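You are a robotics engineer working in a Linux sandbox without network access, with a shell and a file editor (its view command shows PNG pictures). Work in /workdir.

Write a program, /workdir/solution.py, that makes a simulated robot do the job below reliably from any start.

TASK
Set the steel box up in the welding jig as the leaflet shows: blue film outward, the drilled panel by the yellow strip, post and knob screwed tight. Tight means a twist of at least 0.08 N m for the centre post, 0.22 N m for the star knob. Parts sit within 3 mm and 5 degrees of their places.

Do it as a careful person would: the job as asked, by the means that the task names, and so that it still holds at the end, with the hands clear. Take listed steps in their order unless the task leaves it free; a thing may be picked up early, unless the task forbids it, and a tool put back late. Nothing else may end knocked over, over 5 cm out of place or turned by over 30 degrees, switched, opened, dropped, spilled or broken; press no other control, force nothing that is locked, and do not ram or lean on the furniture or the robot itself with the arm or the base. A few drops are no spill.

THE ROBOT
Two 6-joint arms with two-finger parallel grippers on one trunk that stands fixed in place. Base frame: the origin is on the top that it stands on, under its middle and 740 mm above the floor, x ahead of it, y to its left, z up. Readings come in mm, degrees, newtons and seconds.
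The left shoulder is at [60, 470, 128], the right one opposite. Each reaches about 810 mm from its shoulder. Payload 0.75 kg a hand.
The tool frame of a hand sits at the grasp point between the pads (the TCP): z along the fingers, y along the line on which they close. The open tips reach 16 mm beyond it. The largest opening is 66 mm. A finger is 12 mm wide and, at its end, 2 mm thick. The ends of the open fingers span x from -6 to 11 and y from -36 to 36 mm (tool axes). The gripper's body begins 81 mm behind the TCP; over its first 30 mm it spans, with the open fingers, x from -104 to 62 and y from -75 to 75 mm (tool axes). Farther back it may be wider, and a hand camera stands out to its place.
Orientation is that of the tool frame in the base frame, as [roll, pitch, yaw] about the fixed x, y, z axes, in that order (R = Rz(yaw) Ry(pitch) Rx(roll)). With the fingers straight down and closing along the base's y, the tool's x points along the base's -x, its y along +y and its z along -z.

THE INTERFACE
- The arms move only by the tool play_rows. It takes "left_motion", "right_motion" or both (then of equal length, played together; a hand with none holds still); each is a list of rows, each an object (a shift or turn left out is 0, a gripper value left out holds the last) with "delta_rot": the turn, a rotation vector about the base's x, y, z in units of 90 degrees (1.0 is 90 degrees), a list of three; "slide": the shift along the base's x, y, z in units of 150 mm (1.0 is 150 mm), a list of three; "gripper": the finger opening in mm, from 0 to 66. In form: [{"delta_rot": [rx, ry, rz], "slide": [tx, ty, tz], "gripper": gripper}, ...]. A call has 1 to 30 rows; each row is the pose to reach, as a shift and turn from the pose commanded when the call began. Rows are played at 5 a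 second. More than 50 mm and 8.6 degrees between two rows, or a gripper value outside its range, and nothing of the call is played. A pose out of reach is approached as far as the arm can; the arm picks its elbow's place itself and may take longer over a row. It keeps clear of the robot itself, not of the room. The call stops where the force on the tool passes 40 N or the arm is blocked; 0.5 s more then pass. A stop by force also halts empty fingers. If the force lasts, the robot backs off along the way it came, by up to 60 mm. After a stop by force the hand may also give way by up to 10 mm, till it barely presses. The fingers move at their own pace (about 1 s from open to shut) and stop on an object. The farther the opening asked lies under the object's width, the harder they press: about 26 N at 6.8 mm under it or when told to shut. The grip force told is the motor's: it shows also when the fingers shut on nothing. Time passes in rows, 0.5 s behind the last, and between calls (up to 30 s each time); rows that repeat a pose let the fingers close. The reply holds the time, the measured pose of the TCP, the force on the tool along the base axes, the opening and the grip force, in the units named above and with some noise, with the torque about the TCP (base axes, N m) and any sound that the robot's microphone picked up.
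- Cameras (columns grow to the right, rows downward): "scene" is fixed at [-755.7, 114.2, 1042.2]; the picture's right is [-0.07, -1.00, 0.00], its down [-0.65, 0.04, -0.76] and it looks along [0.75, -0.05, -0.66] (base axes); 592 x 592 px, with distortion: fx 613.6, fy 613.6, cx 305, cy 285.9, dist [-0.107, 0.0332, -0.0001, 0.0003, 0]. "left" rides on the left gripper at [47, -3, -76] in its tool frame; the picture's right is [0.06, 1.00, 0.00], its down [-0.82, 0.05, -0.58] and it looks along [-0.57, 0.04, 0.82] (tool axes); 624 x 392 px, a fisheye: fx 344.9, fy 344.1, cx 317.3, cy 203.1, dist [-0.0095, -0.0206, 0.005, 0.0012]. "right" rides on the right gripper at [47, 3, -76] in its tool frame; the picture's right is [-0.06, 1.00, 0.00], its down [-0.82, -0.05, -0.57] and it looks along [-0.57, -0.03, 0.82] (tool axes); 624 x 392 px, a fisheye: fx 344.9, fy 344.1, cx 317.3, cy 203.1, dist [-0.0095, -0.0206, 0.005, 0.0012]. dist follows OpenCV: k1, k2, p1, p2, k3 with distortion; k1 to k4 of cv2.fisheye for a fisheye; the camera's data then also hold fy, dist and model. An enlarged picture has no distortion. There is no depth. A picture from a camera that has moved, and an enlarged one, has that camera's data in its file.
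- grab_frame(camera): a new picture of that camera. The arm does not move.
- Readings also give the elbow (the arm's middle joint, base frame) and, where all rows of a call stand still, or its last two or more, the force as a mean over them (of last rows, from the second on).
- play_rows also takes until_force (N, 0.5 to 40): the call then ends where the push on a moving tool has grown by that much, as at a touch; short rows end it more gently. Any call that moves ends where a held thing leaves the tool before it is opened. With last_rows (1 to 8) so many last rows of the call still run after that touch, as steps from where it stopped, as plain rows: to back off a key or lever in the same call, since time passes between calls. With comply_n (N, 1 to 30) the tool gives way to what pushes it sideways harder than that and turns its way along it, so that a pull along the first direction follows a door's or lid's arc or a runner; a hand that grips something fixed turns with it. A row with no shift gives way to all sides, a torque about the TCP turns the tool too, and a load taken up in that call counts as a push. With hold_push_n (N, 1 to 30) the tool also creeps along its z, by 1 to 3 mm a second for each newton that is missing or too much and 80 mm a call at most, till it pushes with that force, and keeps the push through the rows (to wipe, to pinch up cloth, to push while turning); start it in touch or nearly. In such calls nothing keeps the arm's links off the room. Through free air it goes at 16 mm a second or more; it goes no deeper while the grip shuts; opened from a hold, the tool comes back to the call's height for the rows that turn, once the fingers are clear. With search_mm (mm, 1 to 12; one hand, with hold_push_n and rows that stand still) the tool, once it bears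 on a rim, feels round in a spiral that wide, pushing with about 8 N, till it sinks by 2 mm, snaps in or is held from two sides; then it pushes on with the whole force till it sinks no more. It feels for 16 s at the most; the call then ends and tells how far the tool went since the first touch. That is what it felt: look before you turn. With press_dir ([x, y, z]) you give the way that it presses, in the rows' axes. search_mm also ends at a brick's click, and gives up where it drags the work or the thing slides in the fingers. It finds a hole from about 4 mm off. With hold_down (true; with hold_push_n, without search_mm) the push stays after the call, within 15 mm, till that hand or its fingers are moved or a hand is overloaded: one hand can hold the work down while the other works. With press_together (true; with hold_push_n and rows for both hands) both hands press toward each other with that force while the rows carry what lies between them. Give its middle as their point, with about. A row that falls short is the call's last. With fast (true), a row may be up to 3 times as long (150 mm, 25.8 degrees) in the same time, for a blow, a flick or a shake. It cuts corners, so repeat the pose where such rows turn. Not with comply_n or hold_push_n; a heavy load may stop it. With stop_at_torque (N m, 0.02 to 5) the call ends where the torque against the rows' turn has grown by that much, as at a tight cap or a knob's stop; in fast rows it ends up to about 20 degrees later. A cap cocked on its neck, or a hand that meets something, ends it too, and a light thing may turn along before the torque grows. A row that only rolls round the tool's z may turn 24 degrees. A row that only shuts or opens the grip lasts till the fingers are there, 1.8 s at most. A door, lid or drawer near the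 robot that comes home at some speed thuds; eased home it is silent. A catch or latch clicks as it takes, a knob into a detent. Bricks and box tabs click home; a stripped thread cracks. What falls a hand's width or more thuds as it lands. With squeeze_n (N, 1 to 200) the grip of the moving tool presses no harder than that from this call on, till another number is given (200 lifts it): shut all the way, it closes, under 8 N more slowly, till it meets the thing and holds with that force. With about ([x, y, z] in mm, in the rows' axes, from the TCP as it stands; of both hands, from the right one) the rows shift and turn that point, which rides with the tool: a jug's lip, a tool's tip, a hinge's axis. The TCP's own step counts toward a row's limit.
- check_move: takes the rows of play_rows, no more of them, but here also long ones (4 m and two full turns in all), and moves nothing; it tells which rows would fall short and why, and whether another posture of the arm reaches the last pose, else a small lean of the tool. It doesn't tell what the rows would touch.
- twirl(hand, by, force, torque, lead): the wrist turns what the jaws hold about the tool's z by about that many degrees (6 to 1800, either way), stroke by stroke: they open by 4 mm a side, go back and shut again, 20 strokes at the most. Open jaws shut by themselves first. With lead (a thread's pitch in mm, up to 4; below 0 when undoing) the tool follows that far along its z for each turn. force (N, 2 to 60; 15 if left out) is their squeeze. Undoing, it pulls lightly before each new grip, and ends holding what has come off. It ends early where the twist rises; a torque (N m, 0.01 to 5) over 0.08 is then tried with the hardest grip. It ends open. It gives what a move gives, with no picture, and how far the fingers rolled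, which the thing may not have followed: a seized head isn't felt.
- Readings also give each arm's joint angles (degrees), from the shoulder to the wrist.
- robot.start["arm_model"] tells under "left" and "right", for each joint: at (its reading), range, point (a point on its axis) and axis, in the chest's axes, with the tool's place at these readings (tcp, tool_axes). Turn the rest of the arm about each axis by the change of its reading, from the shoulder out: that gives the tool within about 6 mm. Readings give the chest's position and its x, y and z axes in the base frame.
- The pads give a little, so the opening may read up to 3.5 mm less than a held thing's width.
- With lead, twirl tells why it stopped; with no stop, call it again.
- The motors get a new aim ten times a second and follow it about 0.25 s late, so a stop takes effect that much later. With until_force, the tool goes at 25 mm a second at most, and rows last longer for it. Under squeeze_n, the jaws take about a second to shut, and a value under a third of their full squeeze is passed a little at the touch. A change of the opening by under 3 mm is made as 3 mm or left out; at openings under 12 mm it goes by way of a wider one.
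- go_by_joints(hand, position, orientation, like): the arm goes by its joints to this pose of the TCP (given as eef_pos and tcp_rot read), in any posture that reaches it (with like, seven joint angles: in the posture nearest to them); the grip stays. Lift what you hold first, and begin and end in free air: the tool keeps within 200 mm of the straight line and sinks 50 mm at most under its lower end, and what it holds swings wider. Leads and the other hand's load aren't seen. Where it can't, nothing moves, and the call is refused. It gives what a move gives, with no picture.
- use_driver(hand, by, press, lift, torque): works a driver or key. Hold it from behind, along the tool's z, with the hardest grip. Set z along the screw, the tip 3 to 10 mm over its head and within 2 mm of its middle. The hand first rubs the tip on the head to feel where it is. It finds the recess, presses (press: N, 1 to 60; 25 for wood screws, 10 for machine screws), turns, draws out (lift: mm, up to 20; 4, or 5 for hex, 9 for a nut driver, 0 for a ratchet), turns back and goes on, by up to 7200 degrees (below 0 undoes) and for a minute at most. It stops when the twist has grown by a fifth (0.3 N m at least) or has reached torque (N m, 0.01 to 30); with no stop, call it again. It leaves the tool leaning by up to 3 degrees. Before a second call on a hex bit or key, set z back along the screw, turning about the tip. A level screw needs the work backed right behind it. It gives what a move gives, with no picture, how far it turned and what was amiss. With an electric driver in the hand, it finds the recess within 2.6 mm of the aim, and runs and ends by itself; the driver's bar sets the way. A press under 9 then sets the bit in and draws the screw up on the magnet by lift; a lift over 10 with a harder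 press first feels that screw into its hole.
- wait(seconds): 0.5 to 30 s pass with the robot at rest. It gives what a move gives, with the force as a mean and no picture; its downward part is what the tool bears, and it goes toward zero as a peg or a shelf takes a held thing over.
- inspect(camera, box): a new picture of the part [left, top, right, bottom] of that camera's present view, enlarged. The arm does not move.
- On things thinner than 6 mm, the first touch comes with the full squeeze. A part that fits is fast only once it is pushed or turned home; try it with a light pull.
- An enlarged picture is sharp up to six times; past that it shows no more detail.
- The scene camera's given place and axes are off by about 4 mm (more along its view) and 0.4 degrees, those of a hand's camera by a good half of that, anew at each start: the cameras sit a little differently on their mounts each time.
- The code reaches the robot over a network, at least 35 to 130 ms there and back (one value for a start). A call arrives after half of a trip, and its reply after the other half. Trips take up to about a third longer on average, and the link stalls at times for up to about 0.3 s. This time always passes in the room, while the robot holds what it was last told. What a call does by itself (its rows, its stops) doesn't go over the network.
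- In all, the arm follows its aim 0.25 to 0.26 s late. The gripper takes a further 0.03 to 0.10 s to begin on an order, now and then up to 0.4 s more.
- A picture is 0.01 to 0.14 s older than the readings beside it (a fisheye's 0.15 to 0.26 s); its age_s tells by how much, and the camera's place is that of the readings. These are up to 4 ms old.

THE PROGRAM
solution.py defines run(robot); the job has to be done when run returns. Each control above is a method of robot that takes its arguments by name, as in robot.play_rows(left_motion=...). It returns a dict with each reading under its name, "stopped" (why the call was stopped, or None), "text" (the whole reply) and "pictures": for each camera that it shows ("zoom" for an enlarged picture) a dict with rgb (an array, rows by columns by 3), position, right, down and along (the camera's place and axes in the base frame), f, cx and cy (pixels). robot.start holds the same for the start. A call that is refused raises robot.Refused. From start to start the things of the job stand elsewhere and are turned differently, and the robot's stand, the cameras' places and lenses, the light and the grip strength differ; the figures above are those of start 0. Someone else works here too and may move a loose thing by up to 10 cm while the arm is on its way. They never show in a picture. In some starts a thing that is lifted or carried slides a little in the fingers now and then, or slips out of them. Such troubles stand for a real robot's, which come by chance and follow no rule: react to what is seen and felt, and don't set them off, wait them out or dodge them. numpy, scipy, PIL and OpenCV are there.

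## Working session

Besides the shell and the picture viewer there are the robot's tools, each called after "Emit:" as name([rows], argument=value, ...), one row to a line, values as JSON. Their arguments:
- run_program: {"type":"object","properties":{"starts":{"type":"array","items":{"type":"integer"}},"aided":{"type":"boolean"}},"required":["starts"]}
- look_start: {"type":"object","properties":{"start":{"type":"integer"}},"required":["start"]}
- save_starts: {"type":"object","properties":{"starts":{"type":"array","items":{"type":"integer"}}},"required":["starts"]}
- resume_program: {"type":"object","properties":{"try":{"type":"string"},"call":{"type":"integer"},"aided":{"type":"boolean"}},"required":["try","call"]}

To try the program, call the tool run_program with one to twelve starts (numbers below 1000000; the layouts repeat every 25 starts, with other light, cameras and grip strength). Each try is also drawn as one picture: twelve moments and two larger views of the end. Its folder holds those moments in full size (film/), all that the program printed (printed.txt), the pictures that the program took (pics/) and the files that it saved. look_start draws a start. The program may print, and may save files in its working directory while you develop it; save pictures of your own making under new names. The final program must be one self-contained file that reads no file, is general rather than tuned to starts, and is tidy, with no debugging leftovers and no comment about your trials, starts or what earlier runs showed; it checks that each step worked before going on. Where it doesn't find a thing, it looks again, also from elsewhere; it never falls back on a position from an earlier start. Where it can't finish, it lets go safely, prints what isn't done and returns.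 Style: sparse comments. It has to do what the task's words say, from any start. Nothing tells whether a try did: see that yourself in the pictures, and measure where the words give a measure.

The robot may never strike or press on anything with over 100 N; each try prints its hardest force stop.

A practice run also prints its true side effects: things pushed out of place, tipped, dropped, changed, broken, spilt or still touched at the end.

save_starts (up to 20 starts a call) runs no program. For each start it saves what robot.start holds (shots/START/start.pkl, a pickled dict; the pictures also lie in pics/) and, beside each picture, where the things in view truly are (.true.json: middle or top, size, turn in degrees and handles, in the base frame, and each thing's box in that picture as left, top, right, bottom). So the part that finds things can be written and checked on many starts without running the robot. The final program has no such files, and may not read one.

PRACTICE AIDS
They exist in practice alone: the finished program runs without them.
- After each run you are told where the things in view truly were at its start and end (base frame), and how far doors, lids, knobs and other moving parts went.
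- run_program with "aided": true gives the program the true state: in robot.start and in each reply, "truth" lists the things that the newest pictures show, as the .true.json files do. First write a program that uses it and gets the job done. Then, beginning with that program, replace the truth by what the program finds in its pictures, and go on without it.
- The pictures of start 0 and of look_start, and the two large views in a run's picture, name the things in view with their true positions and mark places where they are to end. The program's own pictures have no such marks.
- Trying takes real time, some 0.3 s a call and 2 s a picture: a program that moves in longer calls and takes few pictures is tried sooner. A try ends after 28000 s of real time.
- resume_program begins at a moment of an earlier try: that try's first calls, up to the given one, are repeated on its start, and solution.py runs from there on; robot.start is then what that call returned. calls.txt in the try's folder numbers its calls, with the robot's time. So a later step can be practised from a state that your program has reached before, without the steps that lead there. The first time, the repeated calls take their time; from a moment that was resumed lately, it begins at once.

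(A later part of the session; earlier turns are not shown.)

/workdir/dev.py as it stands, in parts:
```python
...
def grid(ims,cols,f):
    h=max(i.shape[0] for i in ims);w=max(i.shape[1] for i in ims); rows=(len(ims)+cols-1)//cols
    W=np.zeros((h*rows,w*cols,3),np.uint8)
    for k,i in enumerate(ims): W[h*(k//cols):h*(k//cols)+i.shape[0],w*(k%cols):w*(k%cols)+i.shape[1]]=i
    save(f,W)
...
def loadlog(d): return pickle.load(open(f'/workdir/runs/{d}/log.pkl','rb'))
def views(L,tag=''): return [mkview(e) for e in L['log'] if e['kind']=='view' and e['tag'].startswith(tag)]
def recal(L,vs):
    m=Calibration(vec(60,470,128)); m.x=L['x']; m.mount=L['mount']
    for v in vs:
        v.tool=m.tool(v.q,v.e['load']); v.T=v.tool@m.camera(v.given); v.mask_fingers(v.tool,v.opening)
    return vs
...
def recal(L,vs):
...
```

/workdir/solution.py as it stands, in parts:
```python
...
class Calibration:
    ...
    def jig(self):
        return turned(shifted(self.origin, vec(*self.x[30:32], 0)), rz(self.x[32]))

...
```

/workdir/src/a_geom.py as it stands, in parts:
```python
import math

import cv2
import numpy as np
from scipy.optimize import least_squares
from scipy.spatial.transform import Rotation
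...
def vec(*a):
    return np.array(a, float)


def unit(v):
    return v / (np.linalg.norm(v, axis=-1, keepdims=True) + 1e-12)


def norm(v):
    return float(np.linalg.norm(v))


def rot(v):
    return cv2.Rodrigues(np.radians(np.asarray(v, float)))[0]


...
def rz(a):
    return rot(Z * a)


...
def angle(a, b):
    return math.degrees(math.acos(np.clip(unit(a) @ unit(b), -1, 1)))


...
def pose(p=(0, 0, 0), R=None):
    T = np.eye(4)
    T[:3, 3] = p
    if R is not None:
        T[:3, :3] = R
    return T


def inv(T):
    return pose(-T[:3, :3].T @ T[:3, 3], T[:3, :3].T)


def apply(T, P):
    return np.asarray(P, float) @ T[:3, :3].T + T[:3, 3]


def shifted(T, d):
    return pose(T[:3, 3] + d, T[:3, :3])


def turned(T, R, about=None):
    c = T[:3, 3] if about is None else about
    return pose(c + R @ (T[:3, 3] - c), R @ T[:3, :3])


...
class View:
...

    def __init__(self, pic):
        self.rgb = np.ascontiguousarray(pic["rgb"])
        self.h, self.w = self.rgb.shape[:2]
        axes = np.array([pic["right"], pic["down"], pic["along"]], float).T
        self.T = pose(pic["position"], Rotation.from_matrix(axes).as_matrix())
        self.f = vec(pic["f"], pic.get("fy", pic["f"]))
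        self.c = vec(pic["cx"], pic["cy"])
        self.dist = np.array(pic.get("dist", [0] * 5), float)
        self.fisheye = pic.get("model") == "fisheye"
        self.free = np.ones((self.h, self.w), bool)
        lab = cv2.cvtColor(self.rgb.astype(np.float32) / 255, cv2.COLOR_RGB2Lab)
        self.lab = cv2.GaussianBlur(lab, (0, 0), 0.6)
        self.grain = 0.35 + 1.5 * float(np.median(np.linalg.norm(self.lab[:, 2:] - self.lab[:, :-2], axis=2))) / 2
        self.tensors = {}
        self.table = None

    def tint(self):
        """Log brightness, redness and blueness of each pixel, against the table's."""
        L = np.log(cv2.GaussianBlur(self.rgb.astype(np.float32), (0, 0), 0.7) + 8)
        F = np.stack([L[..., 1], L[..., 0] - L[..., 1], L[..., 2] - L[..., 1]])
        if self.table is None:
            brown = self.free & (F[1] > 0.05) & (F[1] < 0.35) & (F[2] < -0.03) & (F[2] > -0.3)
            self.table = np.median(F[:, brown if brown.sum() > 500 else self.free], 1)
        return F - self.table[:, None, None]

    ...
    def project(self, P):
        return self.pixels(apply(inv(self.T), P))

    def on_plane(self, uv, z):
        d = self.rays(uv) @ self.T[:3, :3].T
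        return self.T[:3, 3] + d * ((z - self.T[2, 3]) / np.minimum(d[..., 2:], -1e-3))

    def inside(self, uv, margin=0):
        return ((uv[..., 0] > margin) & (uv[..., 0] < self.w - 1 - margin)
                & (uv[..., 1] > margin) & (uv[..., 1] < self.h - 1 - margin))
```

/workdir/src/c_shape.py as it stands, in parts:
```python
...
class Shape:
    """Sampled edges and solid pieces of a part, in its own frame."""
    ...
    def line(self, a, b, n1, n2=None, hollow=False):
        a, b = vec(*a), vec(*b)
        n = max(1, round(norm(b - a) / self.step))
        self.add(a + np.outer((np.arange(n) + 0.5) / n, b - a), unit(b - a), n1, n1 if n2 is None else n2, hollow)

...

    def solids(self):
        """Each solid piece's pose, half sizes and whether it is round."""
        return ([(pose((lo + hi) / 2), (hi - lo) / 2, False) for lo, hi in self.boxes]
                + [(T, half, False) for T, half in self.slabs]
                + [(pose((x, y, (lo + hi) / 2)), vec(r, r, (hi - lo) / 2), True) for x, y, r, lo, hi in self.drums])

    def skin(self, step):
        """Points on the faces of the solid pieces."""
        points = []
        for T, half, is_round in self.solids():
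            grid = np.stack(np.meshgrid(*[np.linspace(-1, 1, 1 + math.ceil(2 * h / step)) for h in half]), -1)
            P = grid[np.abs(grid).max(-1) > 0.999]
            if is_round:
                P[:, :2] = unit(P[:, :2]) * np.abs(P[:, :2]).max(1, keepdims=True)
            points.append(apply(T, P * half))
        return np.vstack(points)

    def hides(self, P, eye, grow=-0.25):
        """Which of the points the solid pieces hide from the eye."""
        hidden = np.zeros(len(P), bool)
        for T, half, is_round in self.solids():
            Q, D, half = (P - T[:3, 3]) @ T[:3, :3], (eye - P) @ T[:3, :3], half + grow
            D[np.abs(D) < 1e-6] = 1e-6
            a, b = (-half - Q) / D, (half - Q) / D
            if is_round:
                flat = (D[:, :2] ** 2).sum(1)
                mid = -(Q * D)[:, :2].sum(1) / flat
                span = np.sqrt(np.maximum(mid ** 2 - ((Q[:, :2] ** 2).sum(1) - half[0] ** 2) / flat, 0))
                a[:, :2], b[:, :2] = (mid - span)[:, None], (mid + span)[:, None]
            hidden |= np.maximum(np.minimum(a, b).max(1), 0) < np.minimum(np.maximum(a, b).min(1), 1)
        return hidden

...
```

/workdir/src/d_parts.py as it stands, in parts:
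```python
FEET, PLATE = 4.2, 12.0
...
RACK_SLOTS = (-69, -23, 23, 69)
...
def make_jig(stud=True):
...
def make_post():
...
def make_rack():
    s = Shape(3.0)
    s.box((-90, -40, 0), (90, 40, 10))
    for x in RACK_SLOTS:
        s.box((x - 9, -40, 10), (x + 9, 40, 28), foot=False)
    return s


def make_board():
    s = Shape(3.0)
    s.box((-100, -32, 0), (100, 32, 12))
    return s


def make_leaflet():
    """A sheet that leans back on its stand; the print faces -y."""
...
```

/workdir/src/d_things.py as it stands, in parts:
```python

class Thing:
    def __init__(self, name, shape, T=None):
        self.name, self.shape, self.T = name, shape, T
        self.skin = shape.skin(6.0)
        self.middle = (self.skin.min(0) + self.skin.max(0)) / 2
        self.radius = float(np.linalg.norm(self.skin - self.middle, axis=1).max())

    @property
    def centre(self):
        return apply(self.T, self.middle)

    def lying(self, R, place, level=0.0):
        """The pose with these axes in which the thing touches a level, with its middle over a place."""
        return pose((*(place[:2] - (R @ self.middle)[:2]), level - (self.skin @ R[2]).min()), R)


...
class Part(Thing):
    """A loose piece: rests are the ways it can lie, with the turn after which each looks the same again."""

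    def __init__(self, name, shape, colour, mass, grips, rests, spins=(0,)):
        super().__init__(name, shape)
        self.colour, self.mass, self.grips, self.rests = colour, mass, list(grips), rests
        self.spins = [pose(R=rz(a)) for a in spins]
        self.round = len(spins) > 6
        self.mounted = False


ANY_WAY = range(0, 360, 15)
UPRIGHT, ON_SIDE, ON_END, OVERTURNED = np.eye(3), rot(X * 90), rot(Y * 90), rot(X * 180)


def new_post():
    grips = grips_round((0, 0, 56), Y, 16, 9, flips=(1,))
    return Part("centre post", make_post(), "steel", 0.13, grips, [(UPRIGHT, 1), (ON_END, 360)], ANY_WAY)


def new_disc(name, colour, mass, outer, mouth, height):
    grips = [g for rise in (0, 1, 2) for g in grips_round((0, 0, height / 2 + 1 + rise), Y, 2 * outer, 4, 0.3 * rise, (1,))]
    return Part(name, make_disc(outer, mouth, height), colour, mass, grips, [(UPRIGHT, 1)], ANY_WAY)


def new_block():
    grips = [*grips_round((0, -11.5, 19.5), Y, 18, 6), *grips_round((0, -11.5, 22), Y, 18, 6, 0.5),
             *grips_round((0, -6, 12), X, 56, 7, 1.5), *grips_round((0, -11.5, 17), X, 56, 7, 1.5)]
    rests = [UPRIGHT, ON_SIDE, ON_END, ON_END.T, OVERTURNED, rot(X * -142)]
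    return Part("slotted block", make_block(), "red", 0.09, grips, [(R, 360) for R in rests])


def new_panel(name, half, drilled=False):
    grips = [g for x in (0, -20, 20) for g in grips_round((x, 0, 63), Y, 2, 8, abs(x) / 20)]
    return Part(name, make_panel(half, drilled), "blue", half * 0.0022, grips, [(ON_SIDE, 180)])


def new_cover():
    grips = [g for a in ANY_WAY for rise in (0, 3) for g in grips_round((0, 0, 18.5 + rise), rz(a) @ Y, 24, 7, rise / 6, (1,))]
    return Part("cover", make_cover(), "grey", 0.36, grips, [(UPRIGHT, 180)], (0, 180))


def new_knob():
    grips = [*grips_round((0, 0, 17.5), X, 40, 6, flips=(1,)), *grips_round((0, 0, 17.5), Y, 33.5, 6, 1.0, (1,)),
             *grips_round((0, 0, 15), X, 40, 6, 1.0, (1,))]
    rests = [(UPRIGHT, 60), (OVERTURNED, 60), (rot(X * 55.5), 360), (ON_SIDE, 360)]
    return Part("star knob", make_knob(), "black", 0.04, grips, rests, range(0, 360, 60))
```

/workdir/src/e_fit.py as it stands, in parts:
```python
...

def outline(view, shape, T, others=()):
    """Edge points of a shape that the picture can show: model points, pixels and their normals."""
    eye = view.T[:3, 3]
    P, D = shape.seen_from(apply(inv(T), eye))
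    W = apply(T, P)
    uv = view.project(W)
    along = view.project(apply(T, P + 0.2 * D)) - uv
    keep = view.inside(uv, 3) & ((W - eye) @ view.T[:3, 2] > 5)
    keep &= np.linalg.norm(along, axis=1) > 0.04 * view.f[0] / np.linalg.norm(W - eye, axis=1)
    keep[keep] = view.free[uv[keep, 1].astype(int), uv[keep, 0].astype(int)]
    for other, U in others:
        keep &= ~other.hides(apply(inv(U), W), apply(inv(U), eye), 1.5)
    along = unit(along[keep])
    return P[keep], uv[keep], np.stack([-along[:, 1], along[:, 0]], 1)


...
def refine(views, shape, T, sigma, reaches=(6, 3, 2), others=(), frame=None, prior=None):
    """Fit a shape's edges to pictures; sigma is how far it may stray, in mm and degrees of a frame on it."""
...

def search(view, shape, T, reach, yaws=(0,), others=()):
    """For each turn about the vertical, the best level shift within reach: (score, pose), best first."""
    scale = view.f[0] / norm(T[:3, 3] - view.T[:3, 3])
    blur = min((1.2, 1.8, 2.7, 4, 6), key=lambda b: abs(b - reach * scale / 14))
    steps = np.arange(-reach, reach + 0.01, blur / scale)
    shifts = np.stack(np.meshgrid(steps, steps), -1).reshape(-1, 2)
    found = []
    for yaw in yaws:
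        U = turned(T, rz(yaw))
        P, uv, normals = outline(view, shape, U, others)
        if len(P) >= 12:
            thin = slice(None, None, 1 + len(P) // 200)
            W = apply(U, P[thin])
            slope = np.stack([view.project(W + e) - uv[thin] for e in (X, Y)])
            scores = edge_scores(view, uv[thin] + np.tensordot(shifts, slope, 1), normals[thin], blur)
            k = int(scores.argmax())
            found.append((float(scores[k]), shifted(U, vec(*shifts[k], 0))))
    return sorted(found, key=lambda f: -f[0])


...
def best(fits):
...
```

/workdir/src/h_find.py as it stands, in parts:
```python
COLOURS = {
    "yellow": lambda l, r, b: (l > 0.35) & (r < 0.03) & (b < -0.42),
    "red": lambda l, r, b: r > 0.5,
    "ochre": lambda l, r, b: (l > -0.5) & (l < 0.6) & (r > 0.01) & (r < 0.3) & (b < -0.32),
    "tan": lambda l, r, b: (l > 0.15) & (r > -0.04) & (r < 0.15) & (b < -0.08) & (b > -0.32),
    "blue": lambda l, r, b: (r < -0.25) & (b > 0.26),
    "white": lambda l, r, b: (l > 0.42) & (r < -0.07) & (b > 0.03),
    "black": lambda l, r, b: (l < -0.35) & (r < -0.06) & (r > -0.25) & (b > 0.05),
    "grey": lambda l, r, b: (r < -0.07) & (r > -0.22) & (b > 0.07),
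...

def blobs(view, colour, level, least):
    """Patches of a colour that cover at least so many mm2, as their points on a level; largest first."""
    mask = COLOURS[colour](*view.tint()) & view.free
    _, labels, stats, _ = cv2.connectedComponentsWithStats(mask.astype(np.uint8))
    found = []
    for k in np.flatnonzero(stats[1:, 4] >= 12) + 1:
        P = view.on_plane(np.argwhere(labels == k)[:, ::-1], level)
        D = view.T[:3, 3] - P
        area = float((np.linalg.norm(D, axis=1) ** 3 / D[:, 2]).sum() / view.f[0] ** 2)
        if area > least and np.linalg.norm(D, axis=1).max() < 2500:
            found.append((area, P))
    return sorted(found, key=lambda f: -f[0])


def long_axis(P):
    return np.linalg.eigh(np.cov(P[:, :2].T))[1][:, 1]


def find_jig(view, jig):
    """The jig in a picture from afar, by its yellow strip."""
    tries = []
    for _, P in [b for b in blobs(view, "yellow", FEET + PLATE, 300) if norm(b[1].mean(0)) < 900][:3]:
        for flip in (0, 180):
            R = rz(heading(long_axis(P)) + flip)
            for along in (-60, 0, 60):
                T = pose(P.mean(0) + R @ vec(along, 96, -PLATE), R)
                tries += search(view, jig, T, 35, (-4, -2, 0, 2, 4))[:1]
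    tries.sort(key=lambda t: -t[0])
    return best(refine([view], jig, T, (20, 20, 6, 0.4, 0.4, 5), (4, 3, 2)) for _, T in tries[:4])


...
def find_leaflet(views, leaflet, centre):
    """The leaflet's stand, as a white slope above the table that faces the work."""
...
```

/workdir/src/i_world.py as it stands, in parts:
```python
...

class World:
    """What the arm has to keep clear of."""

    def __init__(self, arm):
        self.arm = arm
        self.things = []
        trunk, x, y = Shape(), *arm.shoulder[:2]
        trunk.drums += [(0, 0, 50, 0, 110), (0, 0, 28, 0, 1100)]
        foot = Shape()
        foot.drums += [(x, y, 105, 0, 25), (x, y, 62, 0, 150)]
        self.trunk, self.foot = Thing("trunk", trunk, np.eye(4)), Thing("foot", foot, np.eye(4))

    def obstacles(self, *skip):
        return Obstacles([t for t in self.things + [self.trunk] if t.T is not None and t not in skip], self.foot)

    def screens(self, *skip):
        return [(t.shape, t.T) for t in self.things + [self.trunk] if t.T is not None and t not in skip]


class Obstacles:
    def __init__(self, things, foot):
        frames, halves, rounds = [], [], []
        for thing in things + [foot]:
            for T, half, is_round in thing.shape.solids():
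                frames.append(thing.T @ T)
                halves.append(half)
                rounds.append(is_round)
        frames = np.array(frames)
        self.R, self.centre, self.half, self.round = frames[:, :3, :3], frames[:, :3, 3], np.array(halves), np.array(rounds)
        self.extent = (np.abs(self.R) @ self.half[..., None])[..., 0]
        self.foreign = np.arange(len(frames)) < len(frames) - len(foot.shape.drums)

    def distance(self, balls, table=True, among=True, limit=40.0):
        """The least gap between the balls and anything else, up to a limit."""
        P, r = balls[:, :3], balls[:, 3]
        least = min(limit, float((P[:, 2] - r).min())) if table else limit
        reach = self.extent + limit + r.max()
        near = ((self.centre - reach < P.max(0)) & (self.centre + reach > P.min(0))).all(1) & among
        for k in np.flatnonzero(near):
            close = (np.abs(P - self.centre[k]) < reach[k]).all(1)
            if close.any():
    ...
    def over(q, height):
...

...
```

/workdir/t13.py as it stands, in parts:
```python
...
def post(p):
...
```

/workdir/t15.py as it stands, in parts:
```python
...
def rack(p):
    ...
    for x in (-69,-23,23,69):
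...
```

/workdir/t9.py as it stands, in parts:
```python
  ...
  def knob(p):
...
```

```bash
cd /workdir && python3 - <<'E'
s=open('src/e_fit.py').read()
s=s.replace('''def outline(view, shape, T, others=()):''','''def screened(P, eye, others, grow):
    hidden = np.zeros(len(P), bool)
    for shape, T in others:
        hidden |= shape.hides(apply(inv(T), P), apply(inv(T), eye), grow)
    return hidden


def outline(view, shape, T, others=()):''')
s=s.replace('''    for other, U in others:
        keep &= ~other.hides(apply(inv(U), W), apply(inv(U), eye), 1.5)
''','''    keep[keep] = ~screened(W[keep], eye, others, 1.2)
''')
s=s.replace('''def search(view, shape, T, reach, yaws=(0,), others=()):''','''def search(view, shape, T, reach, yaws=(0,), others=(), about=None):''')
s=s.replace('U = turned(T, rz(yaw))\n        P, uv','U = turned(T, rz(yaw), about)\n        P, uv')
open('src/e_fit.py','w').write(s)

s=open('src/c_shape.py').read()
a=s.index('    def solids'); b=s.index('    def skin')
s=s[:a]+'''    @functools.cached_property
    def solids(self):
        """Each solid piece's pose, half sizes and whether it is round."""
        return ([(pose((lo + hi) / 2), (hi - lo) / 2, False) for lo, hi in self.boxes]
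                + [(T, half, False) for T, half in self.slabs]
                + [(pose((x, y, (lo + hi) / 2)), vec(r, r, (hi - lo) / 2), True) for x, y, r, lo, hi in self.drums])

    @functools.cached_property
    def bounds(self):
        """A ball round the solid pieces."""
        centre = np.mean([T[:3, 3] for T, _, _ in self.solids], 0)
        return centre, max(norm(T[:3, 3] - centre) + norm(half) for T, half, _ in self.solids)

'''+s[b:]
s=s.replace('self.solids()','self.solids')
s=s.replace('''        hidden = np.zeros(len(P), bool)
        for T''','''        hidden = np.zeros(len(P), bool)
        centre, radius = self.bounds
        if not (np.linalg.norm(np.cross(unit(P - eye), centre - eye), axis=1) < radius + 2 * grow).any():
            return hidden
        for T''')
open('src/c_shape.py','w').write(s)
s=open('src/a_geom.py').read()
s=s.replace('import math\n','import functools\nimport math\n')
s=s.replace('''    def tint(self):
''','''    @functools.cached_property
    def tint(self):
''').replace('''        self.table = None

''','''        self.table = table

''').replace('def __init__(self, pic):','def __init__(self, pic, table=None):')
open('src/a_geom.py','w').write(s)
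s=open('src/i_world.py').read().replace('shape.solids()','shape.solids')
open('src/i_world.py','w').write(s)

s=open('src/h_find.py').read()
s=s.replace('view.tint()','view.tint')
a=s.index('def blobs'); b=s.index('def long_axis')
s=s[:a]+'''def blobs(view, colour, level, least, others=()):
    """Patches of a colour that cover at least so many mm2, as their points on a level; largest first."""
    eye = view.T[:3, 3]
    mask = COLOURS[colour](*view.tint) & view.free
    P = view.on_plane(np.argwhere(mask)[:, ::-1], level)
    mask[mask] = (np.abs(P).max(1) < 900) & ~screened(P, eye, others, 3)
    _, labels, stats, _ = cv2.connectedComponentsWithStats(mask.astype(np.uint8))
    found = []
    for k in np.flatnonzero(stats[1:, 4] >= 12) + 1:
        P = view.on_plane(np.argwhere(labels == k)[:, ::-1], level)
        area = float((np.linalg.norm(eye - P, axis=1) ** 3).sum() / (eye[2] - level) / view.f[0] ** 2)
        if area > least:
            found.append((area, P))
    return sorted(found, key=lambda f: -f[0])


'''+s[b:]
s=s.replace('[b for b in blobs(view, "yellow", FEET + PLATE, 300) if norm(b[1].mean(0)) < 900][:3]','blobs(view, "yellow", FEET + PLATE, 300)[:3]')
s+='''

def shown(view, thing, T, others):
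    """The pixels of a thing's skin that nothing else hides, and their share of the whole."""
    P = apply(T, thing.skin)
    uv = view.project(P)
    keep = view.inside(uv, 2) & ((P - view.T[:3, 3]) @ view.T[:3, 2] > 5)
    uv = uv[keep].round().astype(int)
    uv = uv[view.free[uv[:, 1], uv[:, 0]] & ~screened(P[keep], view.T[:3, 3], others, -1)]
    return uv, len(uv) / len(P)


def coloured(view, thing, T, others):
    """How much of a thing's place in the picture has its colour."""
    centre = apply(T, thing.middle)
    uv, _ = shown(view, thing, pose(centre, 0.85 * np.eye(3)) @ pose(-centre) @ T, others)
    return float(COLOURS[thing.colour](*view.tint[:, uv[:, 1], uv[:, 0]]).mean()) if len(uv) else 0.0


def polish(view, thing, T, others, loose=False):
    """Fit a thing that lies as supposed or, if loose, may also be propped up."""
    sigma = (8, 8, 5, 9, 9, 9) if loose else (8, 8, 1.5, 0.4, 0.4, 9)
    scale = view.f[0] / norm(T[:3, 3] - view.T[:3, 3])
    reaches = (12, 8, 5, 3, 2) if scale > 2.5 else (6, 4, 3, 2) if scale > 1.2 else (3, 3, 2)
    return refine([view], thing.shape, T, sigma, reaches, others, pose(apply(T, thing.middle)))


def fit_at(view, thing, spot, reach, levels, others):
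    """The best fit of a thing that lies in any of its ways near the line of sight to a spot."""
    eye = view.T[:3, 3]
    fits = []
    for R, period in thing.rests:
        tries = []
        for level in levels:
            height = apply(thing.lying(R, spot, level), thing.middle)[2]
            centre = eye + (spot - eye) * (height - eye[2]) / (spot[2] - eye[2])
            yaws = np.arange(0, period, min(12, 280 / thing.radius))
            tries += search(view, thing.shape, thing.lying(R, centre, level), reach, yaws, others, centre)[:2]
        fits += [polish(view, thing, T, others) for _, T in tries]
        if best(fits).share > 0.88 and len(fits) <= 2 * len(levels) and thing.radius > 30:
            break
    fit = best(fits)
    if 0.3 < fit.share < 0.88:
        for start in sorted(fits, key=lambda f: -f.score)[:2]:
            centre = apply(start.T, thing.middle)
            for tilt in [0 * Z] + [rz(a) @ X * 330 / thing.radius for a in range(0, 360, 60)]:
                T = shifted(turned(start.T, rot(tilt), centre), unit(eye - centre) * 4)
                propped = polish(view, thing, T, others, True)
                if propped.score > fit.score + 0.15 * fit.count:
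                    fits.append(propped)
    return best(fits)


def find_things(views, thing, world, count=1, avoid=()):
    """Poses of things of one kind, from patches of their colour that nothing known explains."""
    others = world.screens(thing)
    masks = world.screens(thing, *([world.board] if thing.colour != "ochre" else []))
    size = np.prod(np.sort(np.ptp(thing.skin, axis=0))[1:])
    patches = []
    for view in views:
        for area, P in blobs(view, thing.colour, thing.middle[2], 0.15 * size, masks):
            spot = P.mean(0)
            T = thing.lying(thing.rests[0][0], spot)
            if area < 3.5 * size and norm(spot[:2] - world.arm.shoulder[:2]) < 860:
                whole = shown(view, thing, shifted(T, 0 * Z), others)[1] * min(1.0, area / size + 0.4)
                patches.append((whole ** 3 / norm(spot - view.T[:3, 3]), view, spot))
    found, tried = [], []
    for _, view, spot in sorted(patches, key=lambda p: -p[0])[:12 * count]:
        taken = list(avoid) + [apply(f.T, thing.middle) for f in found if f.share > 0.8]
        if sum(norm(spot - s) < 25 for s in tried) < 2 and all(norm((spot - s)[:2]) > thing.radius for s in taken):
            tried.append(spot)
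            fit = fit_at(view, thing, spot, 0.3 * thing.radius, world.levels(spot, thing), others)
            if fit.share > 0.55 and coloured(view, thing, fit.T, others) > 0.4:
                found.append(fit)
            if sum(f.share > 0.8 for f in found) == count:
                break
    poses = []
    for fit in sorted(found, key=lambda f: -f.share):
        if all(norm(apply(fit.T, thing.middle) - apply(T, thing.middle)) > thing.radius for T in poses):
            poses.append(fit.T)
    return poses[:count]
'''
open('src/h_find.py','w').write(s)
E
cat > /tmp/ed.py <<'E'
s=open('src/d_things.py').read()
s=s.replace('''    def __init__(self, name, shape, T=None):
        self.name, self.shape, self.T = name, shape, T
''','''    """Rests are the ways a thing can lie, each with the turn after which it looks the same again."""

    def __init__(self, name, shape, colour=None, rests=((UPRIGHT, 180),), T=None):
        self.name, self.shape, self.colour, self.rests, self.T = name, shape, colour, rests, T
''').replace('''    """A loose piece: rests are the ways it can lie, with the turn after which each looks the same again."""

''','').replace('''        super().__init__(name, shape)
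        self.colour, self.mass, self.grips, self.rests = colour, mass, list(grips), rests
''','''        super().__init__(name, shape, colour, rests)
        self.mass, self.grips = mass, list(grips)
''').replace('''ANY_WAY = range(0, 360, 15)
UPRIGHT, ON_SIDE, ON_END, OVERTURNED = np.eye(3), rot(X * 90), rot(Y * 90), rot(X * 180)


''','').replace('''

class Thing:''','''

ANY_WAY = range(0, 360, 15)
UPRIGHT, ON_SIDE, ON_END, OVERTURNED = np.eye(3), rot(X * 90), rot(Y * 90), rot(X * 180)


class Thing:''',1)
open('src/d_things.py','w').write(s)
s=open('src/i_world.py').read()
a=s.index('class World'); b=s.index('class Obstacles')
s=s[:a]+'''class World:
    """What is known to stand on the table."""

    def __init__(self, arm):
        self.arm = arm
        trunk, foot, (x, y) = Shape(), Shape(), arm.shoulder[:2]
        trunk.drums += [(0, 0, 50, 0, 110), (0, 0, 28, 0, 1100)]
        foot.drums += [(x, y, 105, 0, 25), (x, y, 62, 0, 150)]
        self.trunk, self.foot = Thing("trunk", trunk, T=np.eye(4)), Thing("foot", foot, T=np.eye(4))
        self.jig, self.leaflet = Thing("jig", make_jig()), Thing("leaflet", make_leaflet())
        self.rack, self.board = Thing("panel rack", make_rack()), Thing("peg board", make_board(), "tan")
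        self.post, self.cover, self.knob = new_post(), new_cover(), new_knob()
        self.ring = new_disc("purge ring", "ochre", 0.1, 21, 10.45, 14)
        self.washer = new_disc("washer", "white", 0.02, 15, 5.85, 10)
        self.blocks = [new_block() for _ in range(4)]
        self.drilled, self.plain = new_panel("drilled panel", 75, True), new_panel("long panel", 75)
        self.short = [new_panel("short panel", 50) for _ in range(2)]
        self.panels = [self.drilled, self.plain] + self.short
        self.parts = [self.post, self.ring, *self.blocks, *self.panels, self.cover, self.washer, self.knob]

    def known(self, *skip):
        things = [self.trunk, self.jig, self.leaflet, self.rack, self.board] + self.parts
        return [t for t in things if t.T is not None and t not in skip]

    def obstacles(self, *skip):
        return Obstacles(self.known(*skip), self.foot)

    def screens(self, *skip):
        return [(t.shape, t.T) for t in self.known(*skip) + [self.foot]]

    def levels(self, spot, thing):
        """The heights of what a thing near this spot may lie on."""
        levels = [0.0]
        for base, top in ((self.board, 12.0), (self.jig, FEET + PLATE)):
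            if base.T is not None and base is not thing:
                beyond = (np.abs(apply(inv(base.T), spot)) - base.skin.max(0))[:2].max()
                levels = levels * int(beyond > -25) + [top] * int(beyond < 15)
        return levels


'''+s[b:]
open('src/i_world.py','w').write(s)
E
python3 /tmp/ed.py; sed -i 's/def views(L,tag=..): return \[mkview(e)/def views(L,tag=""): return [mkview(e)/' dev.py
cat > t18.py <<'E'
from dev import *
import time,types
def mkworld(L):
    w=World(types.SimpleNamespace(shoulder=vec(60,470,128))); w.jig.T=L['newx'].jig(); return w
NAMES={'cover':'top cover','washer':'thrust washer','drilled panel':'drilled side panel','long panel':'long side panel','short panel':'short side panel'}
def err(L,th,T=None):
    T=th.T if T is None else T
    if T is None: return th.name+' NONE'
    c=apply(T,th.middle); ts=[t for t in L['truth'] if t['name']==NAMES.get(th.name,th.name)]
    if not ts: return th.name+' no truth'
    t=min(ts,key=lambda t:norm(c-t['centre']))
    return '%s d%s tilt %d/%d'%(th.name,(c-t['centre']).round().astype(int).tolist(),angle(T[:3,2],Z),t['tilt'])
if __name__=='__main__':
  for d in sys.argv[1:]:
    L=loadlog(d); vs=recal(L,views(L,'calib')[3:]+views(L,'survey')); vs=[v for v in vs if v.fisheye]; w=mkworld(L)
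    t=time.time(); f=find_leaflet(vs,w.leaflet.shape,w.jig.T[:3,3]); w.leaflet.T=f.T; print(d,err(L,w.leaflet),round(f.share,2),round(time.time()-t,1))
    for ths in ([w.board],w.blocks,[w.ring],[w.cover],[w.washer],[w.knob]):
        t=time.time()
        for th,T in zip(ths,find_things(vs,ths[0],w,len(ths))): th.T=T
        print('   ',[err(L,th) for th in ths],round(time.time()-t,1))
E
python3 t18.py 020_start0 020_start1 020_start16 010_start10
```

```text
020_start0 leaflet d[-4, 2, 3] tilt 0/0 0.95 0.8
    ['peg board d[-2, 1, -6] tilt 0/0'] 0.4
    ['slotted block d[-2, -1, -1] tilt 0/0', 'slotted block d[-3, -1, 0] tilt 0/0', 'slotted block d[-1, 0, -1] tilt 0/0', 'slotted block d[-3, 0, 0] tilt 0/0'] 2.2
    ['purge ring d[-2, 3, -1] tilt 0/0'] 0.2
    ['cover d[-3, -1, 0] tilt 1/0'] 5.4
    ['washer d[-1, 3, 0] tilt 0/0'] 1.8
    ['star knob d[-2, -1, -1] tilt 179/180'] 1.9
020_start1 leaflet d[-9, -1, 3] tilt 0/0 0.92 0.7
    ['peg board d[-5, -3, -6] tilt 0/0'] 0.3
    ['slotted block d[-9, 0, 0] tilt 0/0', 'slotted block d[-8, 0, 0] tilt 0/0', 'slotted block d[-7, -1, -1] tilt 0/0', 'slotted block d[-7, -1, -1] tilt 0/0'] 5.2
    ['purge ring d[-6, -2, -1] tilt 0/0'] 0.1
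    ['cover d[-9, -2, -1] tilt 0/0'] 5.3
    ['washer d[-1, 1, 0] tilt 0/0'] 1.4
    ['star knob d[-7, -1, 0] tilt 55/54'] 1.5
020_start16 leaflet d[-10, -12, 2] tilt 0/0 0.96 0.6
    ['peg board d[-2, -14, -6] tilt 0/0'] 0.3
    ['slotted block d[-8, -6, 0] tilt 0/0', 'slotted block d[-10, -8, 0] tilt 0/0', 'slotted block d[-8, -3, 0] tilt 0/0', 'slotted block d[-5, -11, -1] tilt 0/0'] 6.6
    ['purge ring d[2, -14, -7] tilt 26/19'] 0.2
    ['cover d[-14, -9, 0] tilt 1/0'] 4.3
    ['washer d[0, -16, 0] tilt 0/0'] 1.5
    ['star knob d[-3, -13, -2] tilt 6/7'] 1.8
010_start10 leaflet d[2, -6, 3] tilt 0/0 0.95 0.7
    ['peg board d[8, -8, -6] tilt 0/0'] 0.4
    ['slotted block d[3, -5, -1] tilt 0/0', 'slotted block d[2, -2, 1] tilt 0/0', 'slotted block d[3, -2, 0] tilt 0/0', 'slotted block d[3, -6, -1] tilt 0/0'] 3.3
    ['purge ring d[10, -11, -1] tilt 0/0'] 0.2
    ['cover d[1, -3, 3] tilt 0/0'] 4.4
    ['washer d[10, -7, 0] tilt 0/0'] 1.8
    ['star knob NONE'] 4.9
```

```bash
cd /workdir && sed -i 's/masks = world.screens(thing, \*(\[world.board\] if thing.colour != "ochre" else \[\]))/masks = world.screens(thing, world.board)/' src/h_find.py && cat > t19.py <<'E'
from t18 import *
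L=loadlog('010_start10'); vs=recal(L,views(L,'calib')[3:]+views(L,'survey')); vs=[v for v in vs if v.fisheye]; w=mkworld(L)
w.leaflet.T=find_leaflet(vs,w.leaflet.shape,w.jig.T[:3,3]).T; w.board.T=find_things(vs,w.board,w)[0]
t=[t for t in L['truth'] if t['name']=='star knob'][0]; print(t['centre'],t['tilt'],t['foot_top_z']); c=vec(*t['centre'])+(8,-8,0); ims=[]
for v in vs:
    uv=v.project(c)
    if v.inside(uv,20) and v.free[int(uv[1]),int(uv[0])]:
        x,y=uv.astype(int); print(v.tint[:,y-3:y+4,x-3:x+4].mean((1,2)),[(int(a),P.mean(0).round()) for a,P in blobs(v,'black',12,200,w.screens(w.board)) if norm(P.mean(0)-c)<60])
        f=fit_at(v,w.knob,c,7,w.levels(c,w.knob),w.screens()); print('  ',w.levels(c,w.knob),round(f.share,2),err(L,w.knob,f.T),coloured(v,w.knob,f.T,w.screens()))
        ims.append(over(v,[(w.knob.shape,f.T)],300,(),(max(x-40,0),max(y-40,0),80,80)))
grid(ims,4,'/tmp/a.png')
E
python3 t19.py
```

```text
[472.0, 338.0, 24.0] 0 [12.0, 36.0]
[-0.24 -0.13  0.11] []
   [0.0, 12.0] 0.85 star knob d[8, -7, -1] tilt 0/0 0.20064724919093851
[-0.17 -0.13  0.11] []
   [0.0, 12.0] 0.87 star knob d[8, -7, -2] tilt 0/0 0.18269230769230768
[-0.14 -0.15  0.13] []
   [0.0, 12.0] 0.94 star knob d[8, -7, -2] tilt 0/0 0.1346153846153846
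[-0.14 -0.15  0.11] []
   [0.0, 12.0] 0.93 star knob d[11, -11, -12] tilt 0/0 0.0783289817232376
[-0.18 -0.15  0.13] [(216, array([481., 332.,  12.]))]
   [0.0, 12.0] 0.88 star knob d[8, -7, -2] tilt 0/0 0.23076923076923078
```

View /tmp/a.png

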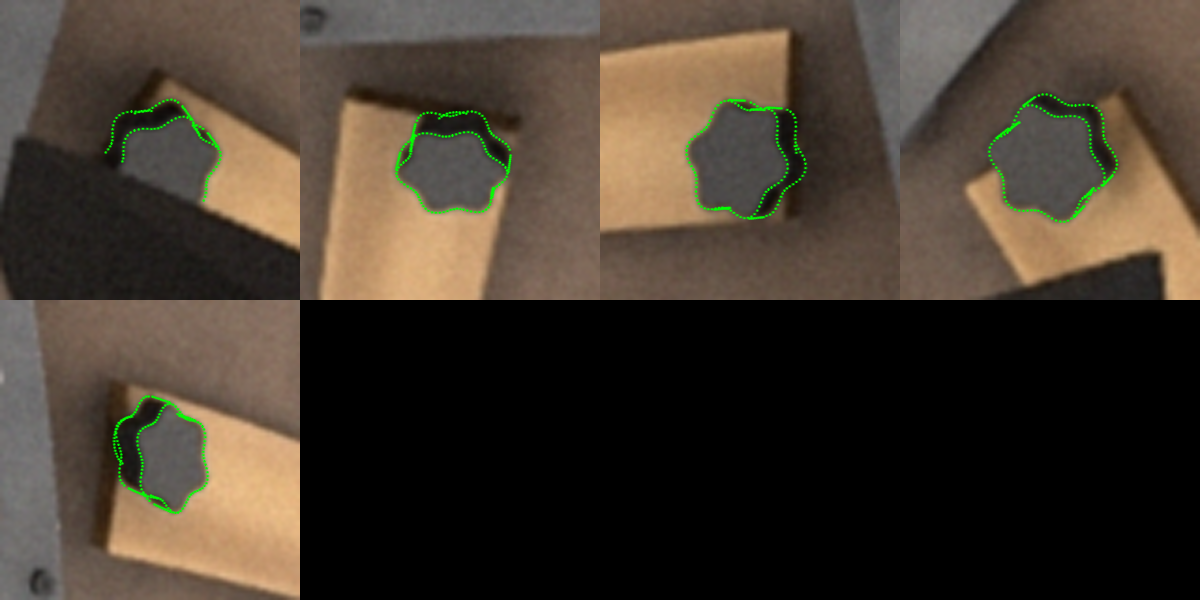

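```bash
cd /workdir && python3 - <<'E'
s=open('src/h_find.py').read()
s=s.replace('"black": lambda l, r, b: (l < -0.35) &','"black": lambda l, r, b: (l < 0.2) &')
s+='''

def clearest(views, thing, T, others, count):
    """The pictures that show a thing best."""
    ranks = [shown(v, thing, T, others)[1] ** 3 / norm(apply(T, thing.middle) - v.T[:3, 3]) for v in views]
    return [views[k] for k in np.argsort(ranks)[::-1][:count] if ranks[k] > 1e-4]


def find_on_peg(views, post, world):
    others, options = world.screens(post), []
    for side in (-75, 75):
        T = pose(apply(world.board.T, (side, 0, 12)))
        fits = [polish(view, post, U, others) for view in clearest(views, post, T, others, 3)
                for _, U in search(view, post.shape, T, 6, others=others)]
        options += [(np.mean([f.share for f in fits]), best(fits))] if fits else []
    fit = max(options, key=lambda o: o[0], default=(0, best([])))[1]
    return fit.T if fit.share > 0.55 else None


def find_rack(views, world):
    """The rack's pose and, for each panel in it, the panel with its pose."""
    others = world.screens(world.rack, *world.panels)
    slots = [pose((x, 0, 10), rz(-90)) for x in RACK_SLOTS]
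    row = make_rack()
    for x in RACK_SLOTS:
        row.boxes.append((vec(x - 1, -50, 10), vec(x + 1, 50, 80)))
        for z, faces in ((80, (Z, Z)), (72.5, (X, -X))):
            for side, face in zip((1, -1), faces):
                row.line((x + side, -42, z), (x + side, 42, z), face)
    patches = []
    for view in views:
        found = [b for b in blobs(view, "blue", 50, 500, others) if b[0] < 40000]
        for _, P in found:
            group = [b for b in found if norm(b[1].mean(0) - P.mean(0)) < 170]
            spot = np.vstack([b[1] for b in group]).mean(0)
            if norm(spot - world.arm.shoulder) < 700:
                patches.append((sum(len(b[1]) for b in group), view, spot))
    options = []
    for view, spot in list({id(v): (v, s) for _, v, s in sorted(patches, key=lambda p: p[0])}.values())[::-1][:3]:
        for _, T in search(view, row, pose(spot * (1, 1, 0)), 50, range(0, 180, 4), others)[:2]:
            for step in (-46, 0, 46):
                fit = refine([view], row, T @ pose(X * step), (8, 8, 1, 0.3, 0.3, 4), (4, 3, 2), others)
                options.append((fit.score, fit.T))
    if not options:
        return None, []
    T = max(options, key=lambda o: o[0])[1]
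    found, left = [], list(world.panels)
    scores = np.zeros((4, 4))
    choices = {}
    for i, slot in enumerate(slots):
        near = others + [(world.rack.shape, T)] + [(world.short[0].shape, T @ s) for s in slots if s is not slot]
        for j, panel in enumerate(world.panels):
            for flip in (0, 180):
                U = T @ slot @ pose(R=rz(flip))
                score = 0.0
                for view in clearest(views, world.plain, U, near, 5):
                    facing = unit(view.T[:3, 3] - U[:3, 3]) @ U[:3, 1]
                    fit = refine([view], panel.shape, U, (2, 2, 1, 0.3, 0.3, 0.5), (3, 2), near)
                    blue = coloured(view, panel, U, near)
                    score += max(fit.score, -100) + 600 * facing * (blue - 0.2)
                if (i, j) not in choices or score > scores[i, j]:
                    scores[i, j], choices[i, j] = score, U
    return T, [(world.panels[j], choices[i, j]) for i, j in zip(*linear_sum_assignment(-scores))], scores
'''
open('src/h_find.py','w').write(s)
s=open('src/a_geom.py').read().replace('import least_squares','import linear_sum_assignment')
open('src/a_geom.py','w').write(s)
s=open('src/d_things.py').read().replace('make_post(), "steel"','make_post(), "grey"')
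open('src/d_things.py','w').write(s)
E
cat > t20.py <<'E'
from t18 import *
for d in sys.argv[1:]:
    L=loadlog(d); vs=recal(L,views(L,'calib')[3:]+views(L,'survey')); vs=[v for v in vs if v.fisheye]; w=mkworld(L)
    w.leaflet.T=find_leaflet(vs,w.leaflet.shape,w.jig.T[:3,3]).T
    t=time.time(); w.rack.T,found,sc=find_rack(vs,w); print(d,err(L,w.rack),round(time.time()-t,1)); print(sc.round())
    for p,T in found: p.T=T; print('   ',err(L,p),'faces jig',T[:3,1]@(w.jig.T[:3,3]-T[:3,3])>0)
    w.board.T=find_things(vs,w.board,w)[0]; w.post.T=find_on_peg(vs,w.post,w); w.knob.T=(find_things(vs,w.knob,w)+[None])[0]; print('   ',err(L,w.post),err(L,w.knob))
E
python3 t20.py 020_start0 020_start1 020_start16 010_start10
```

```text
020_start0 panel rack d[-6, 0, 4] tilt 1/0 3.3
[[  71.  169. 1608. 1608.]
 [ -64.   87. 1520. 1520.]
 [2296. 2092. 1220. 1220.]
 [2039. 2244. 1215. 1215.]]
    short panel d[-6, 1, 6] tilt 1/0 faces jig True
    short panel d[-5, 1, 5] tilt 1/0 faces jig True
    drilled panel d[-5, 1, 4] tilt 1/0 faces jig True
    long panel d[-6, 1, 2] tilt 1/0 faces jig True
    centre post d[-3, 3, 0] tilt 0/0 star knob d[-1, 1, -1] tilt 179/180
020_start1 panel rack d[-5, -1, 0] tilt 0/0 3.7
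[[ 110.  211. 1584. 1584.]
 [ 305.  375. 1673. 1673.]
 [2303. 2163. 1356. 1356.]
 [1963. 2075. 1376. 1376.]]
    short panel d[-6, -1, 0] tilt 0/0 faces jig True
    short panel d[-6, -1, 0] tilt 0/0 faces jig True
    drilled panel d[-5, -2, 0] tilt 0/0 faces jig True
    long panel d[-5, -2, 0] tilt 0/0 faces jig True
    centre post d[-5, -3, 1] tilt 0/0 star knob d[-7, -1, 0] tilt 55/54
020_start16 panel rack d[1, -13, 2] tilt 0/0 2.6
[[ -10.   78. 1496. 1496.]
 [ 168.  261. 1661. 1661.]
 [2020. 1913. 1260. 1260.]
 [1420. 1504.  998.  998.]]
    short panel d[-1, -12, 2] tilt 0/0 faces jig True
    short panel d[1, -12, 2] tilt 0/0 faces jig True
    drilled panel d[1, -13, 1] tilt 0/0 faces jig True
    long panel d[3, -13, 1] tilt 0/0 faces jig True
    centre post d[0, -15, 0] tilt 0/0 star knob d[-4, -12, 0] tilt 5/7
010_start10 panel rack d[9, -7, 1] tilt 0/0 3.1
[[ -32.   66. 1627. 1627.]
 [-110.    6. 1446. 1446.]
 [2390. 2190. 1116. 1116.]
 [2013. 2213. 1076. 1076.]]
    short panel d[8, -6, 2] tilt 0/0 faces jig True
    short panel d[9, -6, 1] tilt 0/0 faces jig True
    drilled panel d[8, -7, 1] tilt 0/0 faces jig True
    long panel d[9, -7, 1] tilt 0/0 faces jig True
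    centre post d[8, -8, 0] tilt 0/0 star knob d[11, -11, -12] tilt 0/0
```

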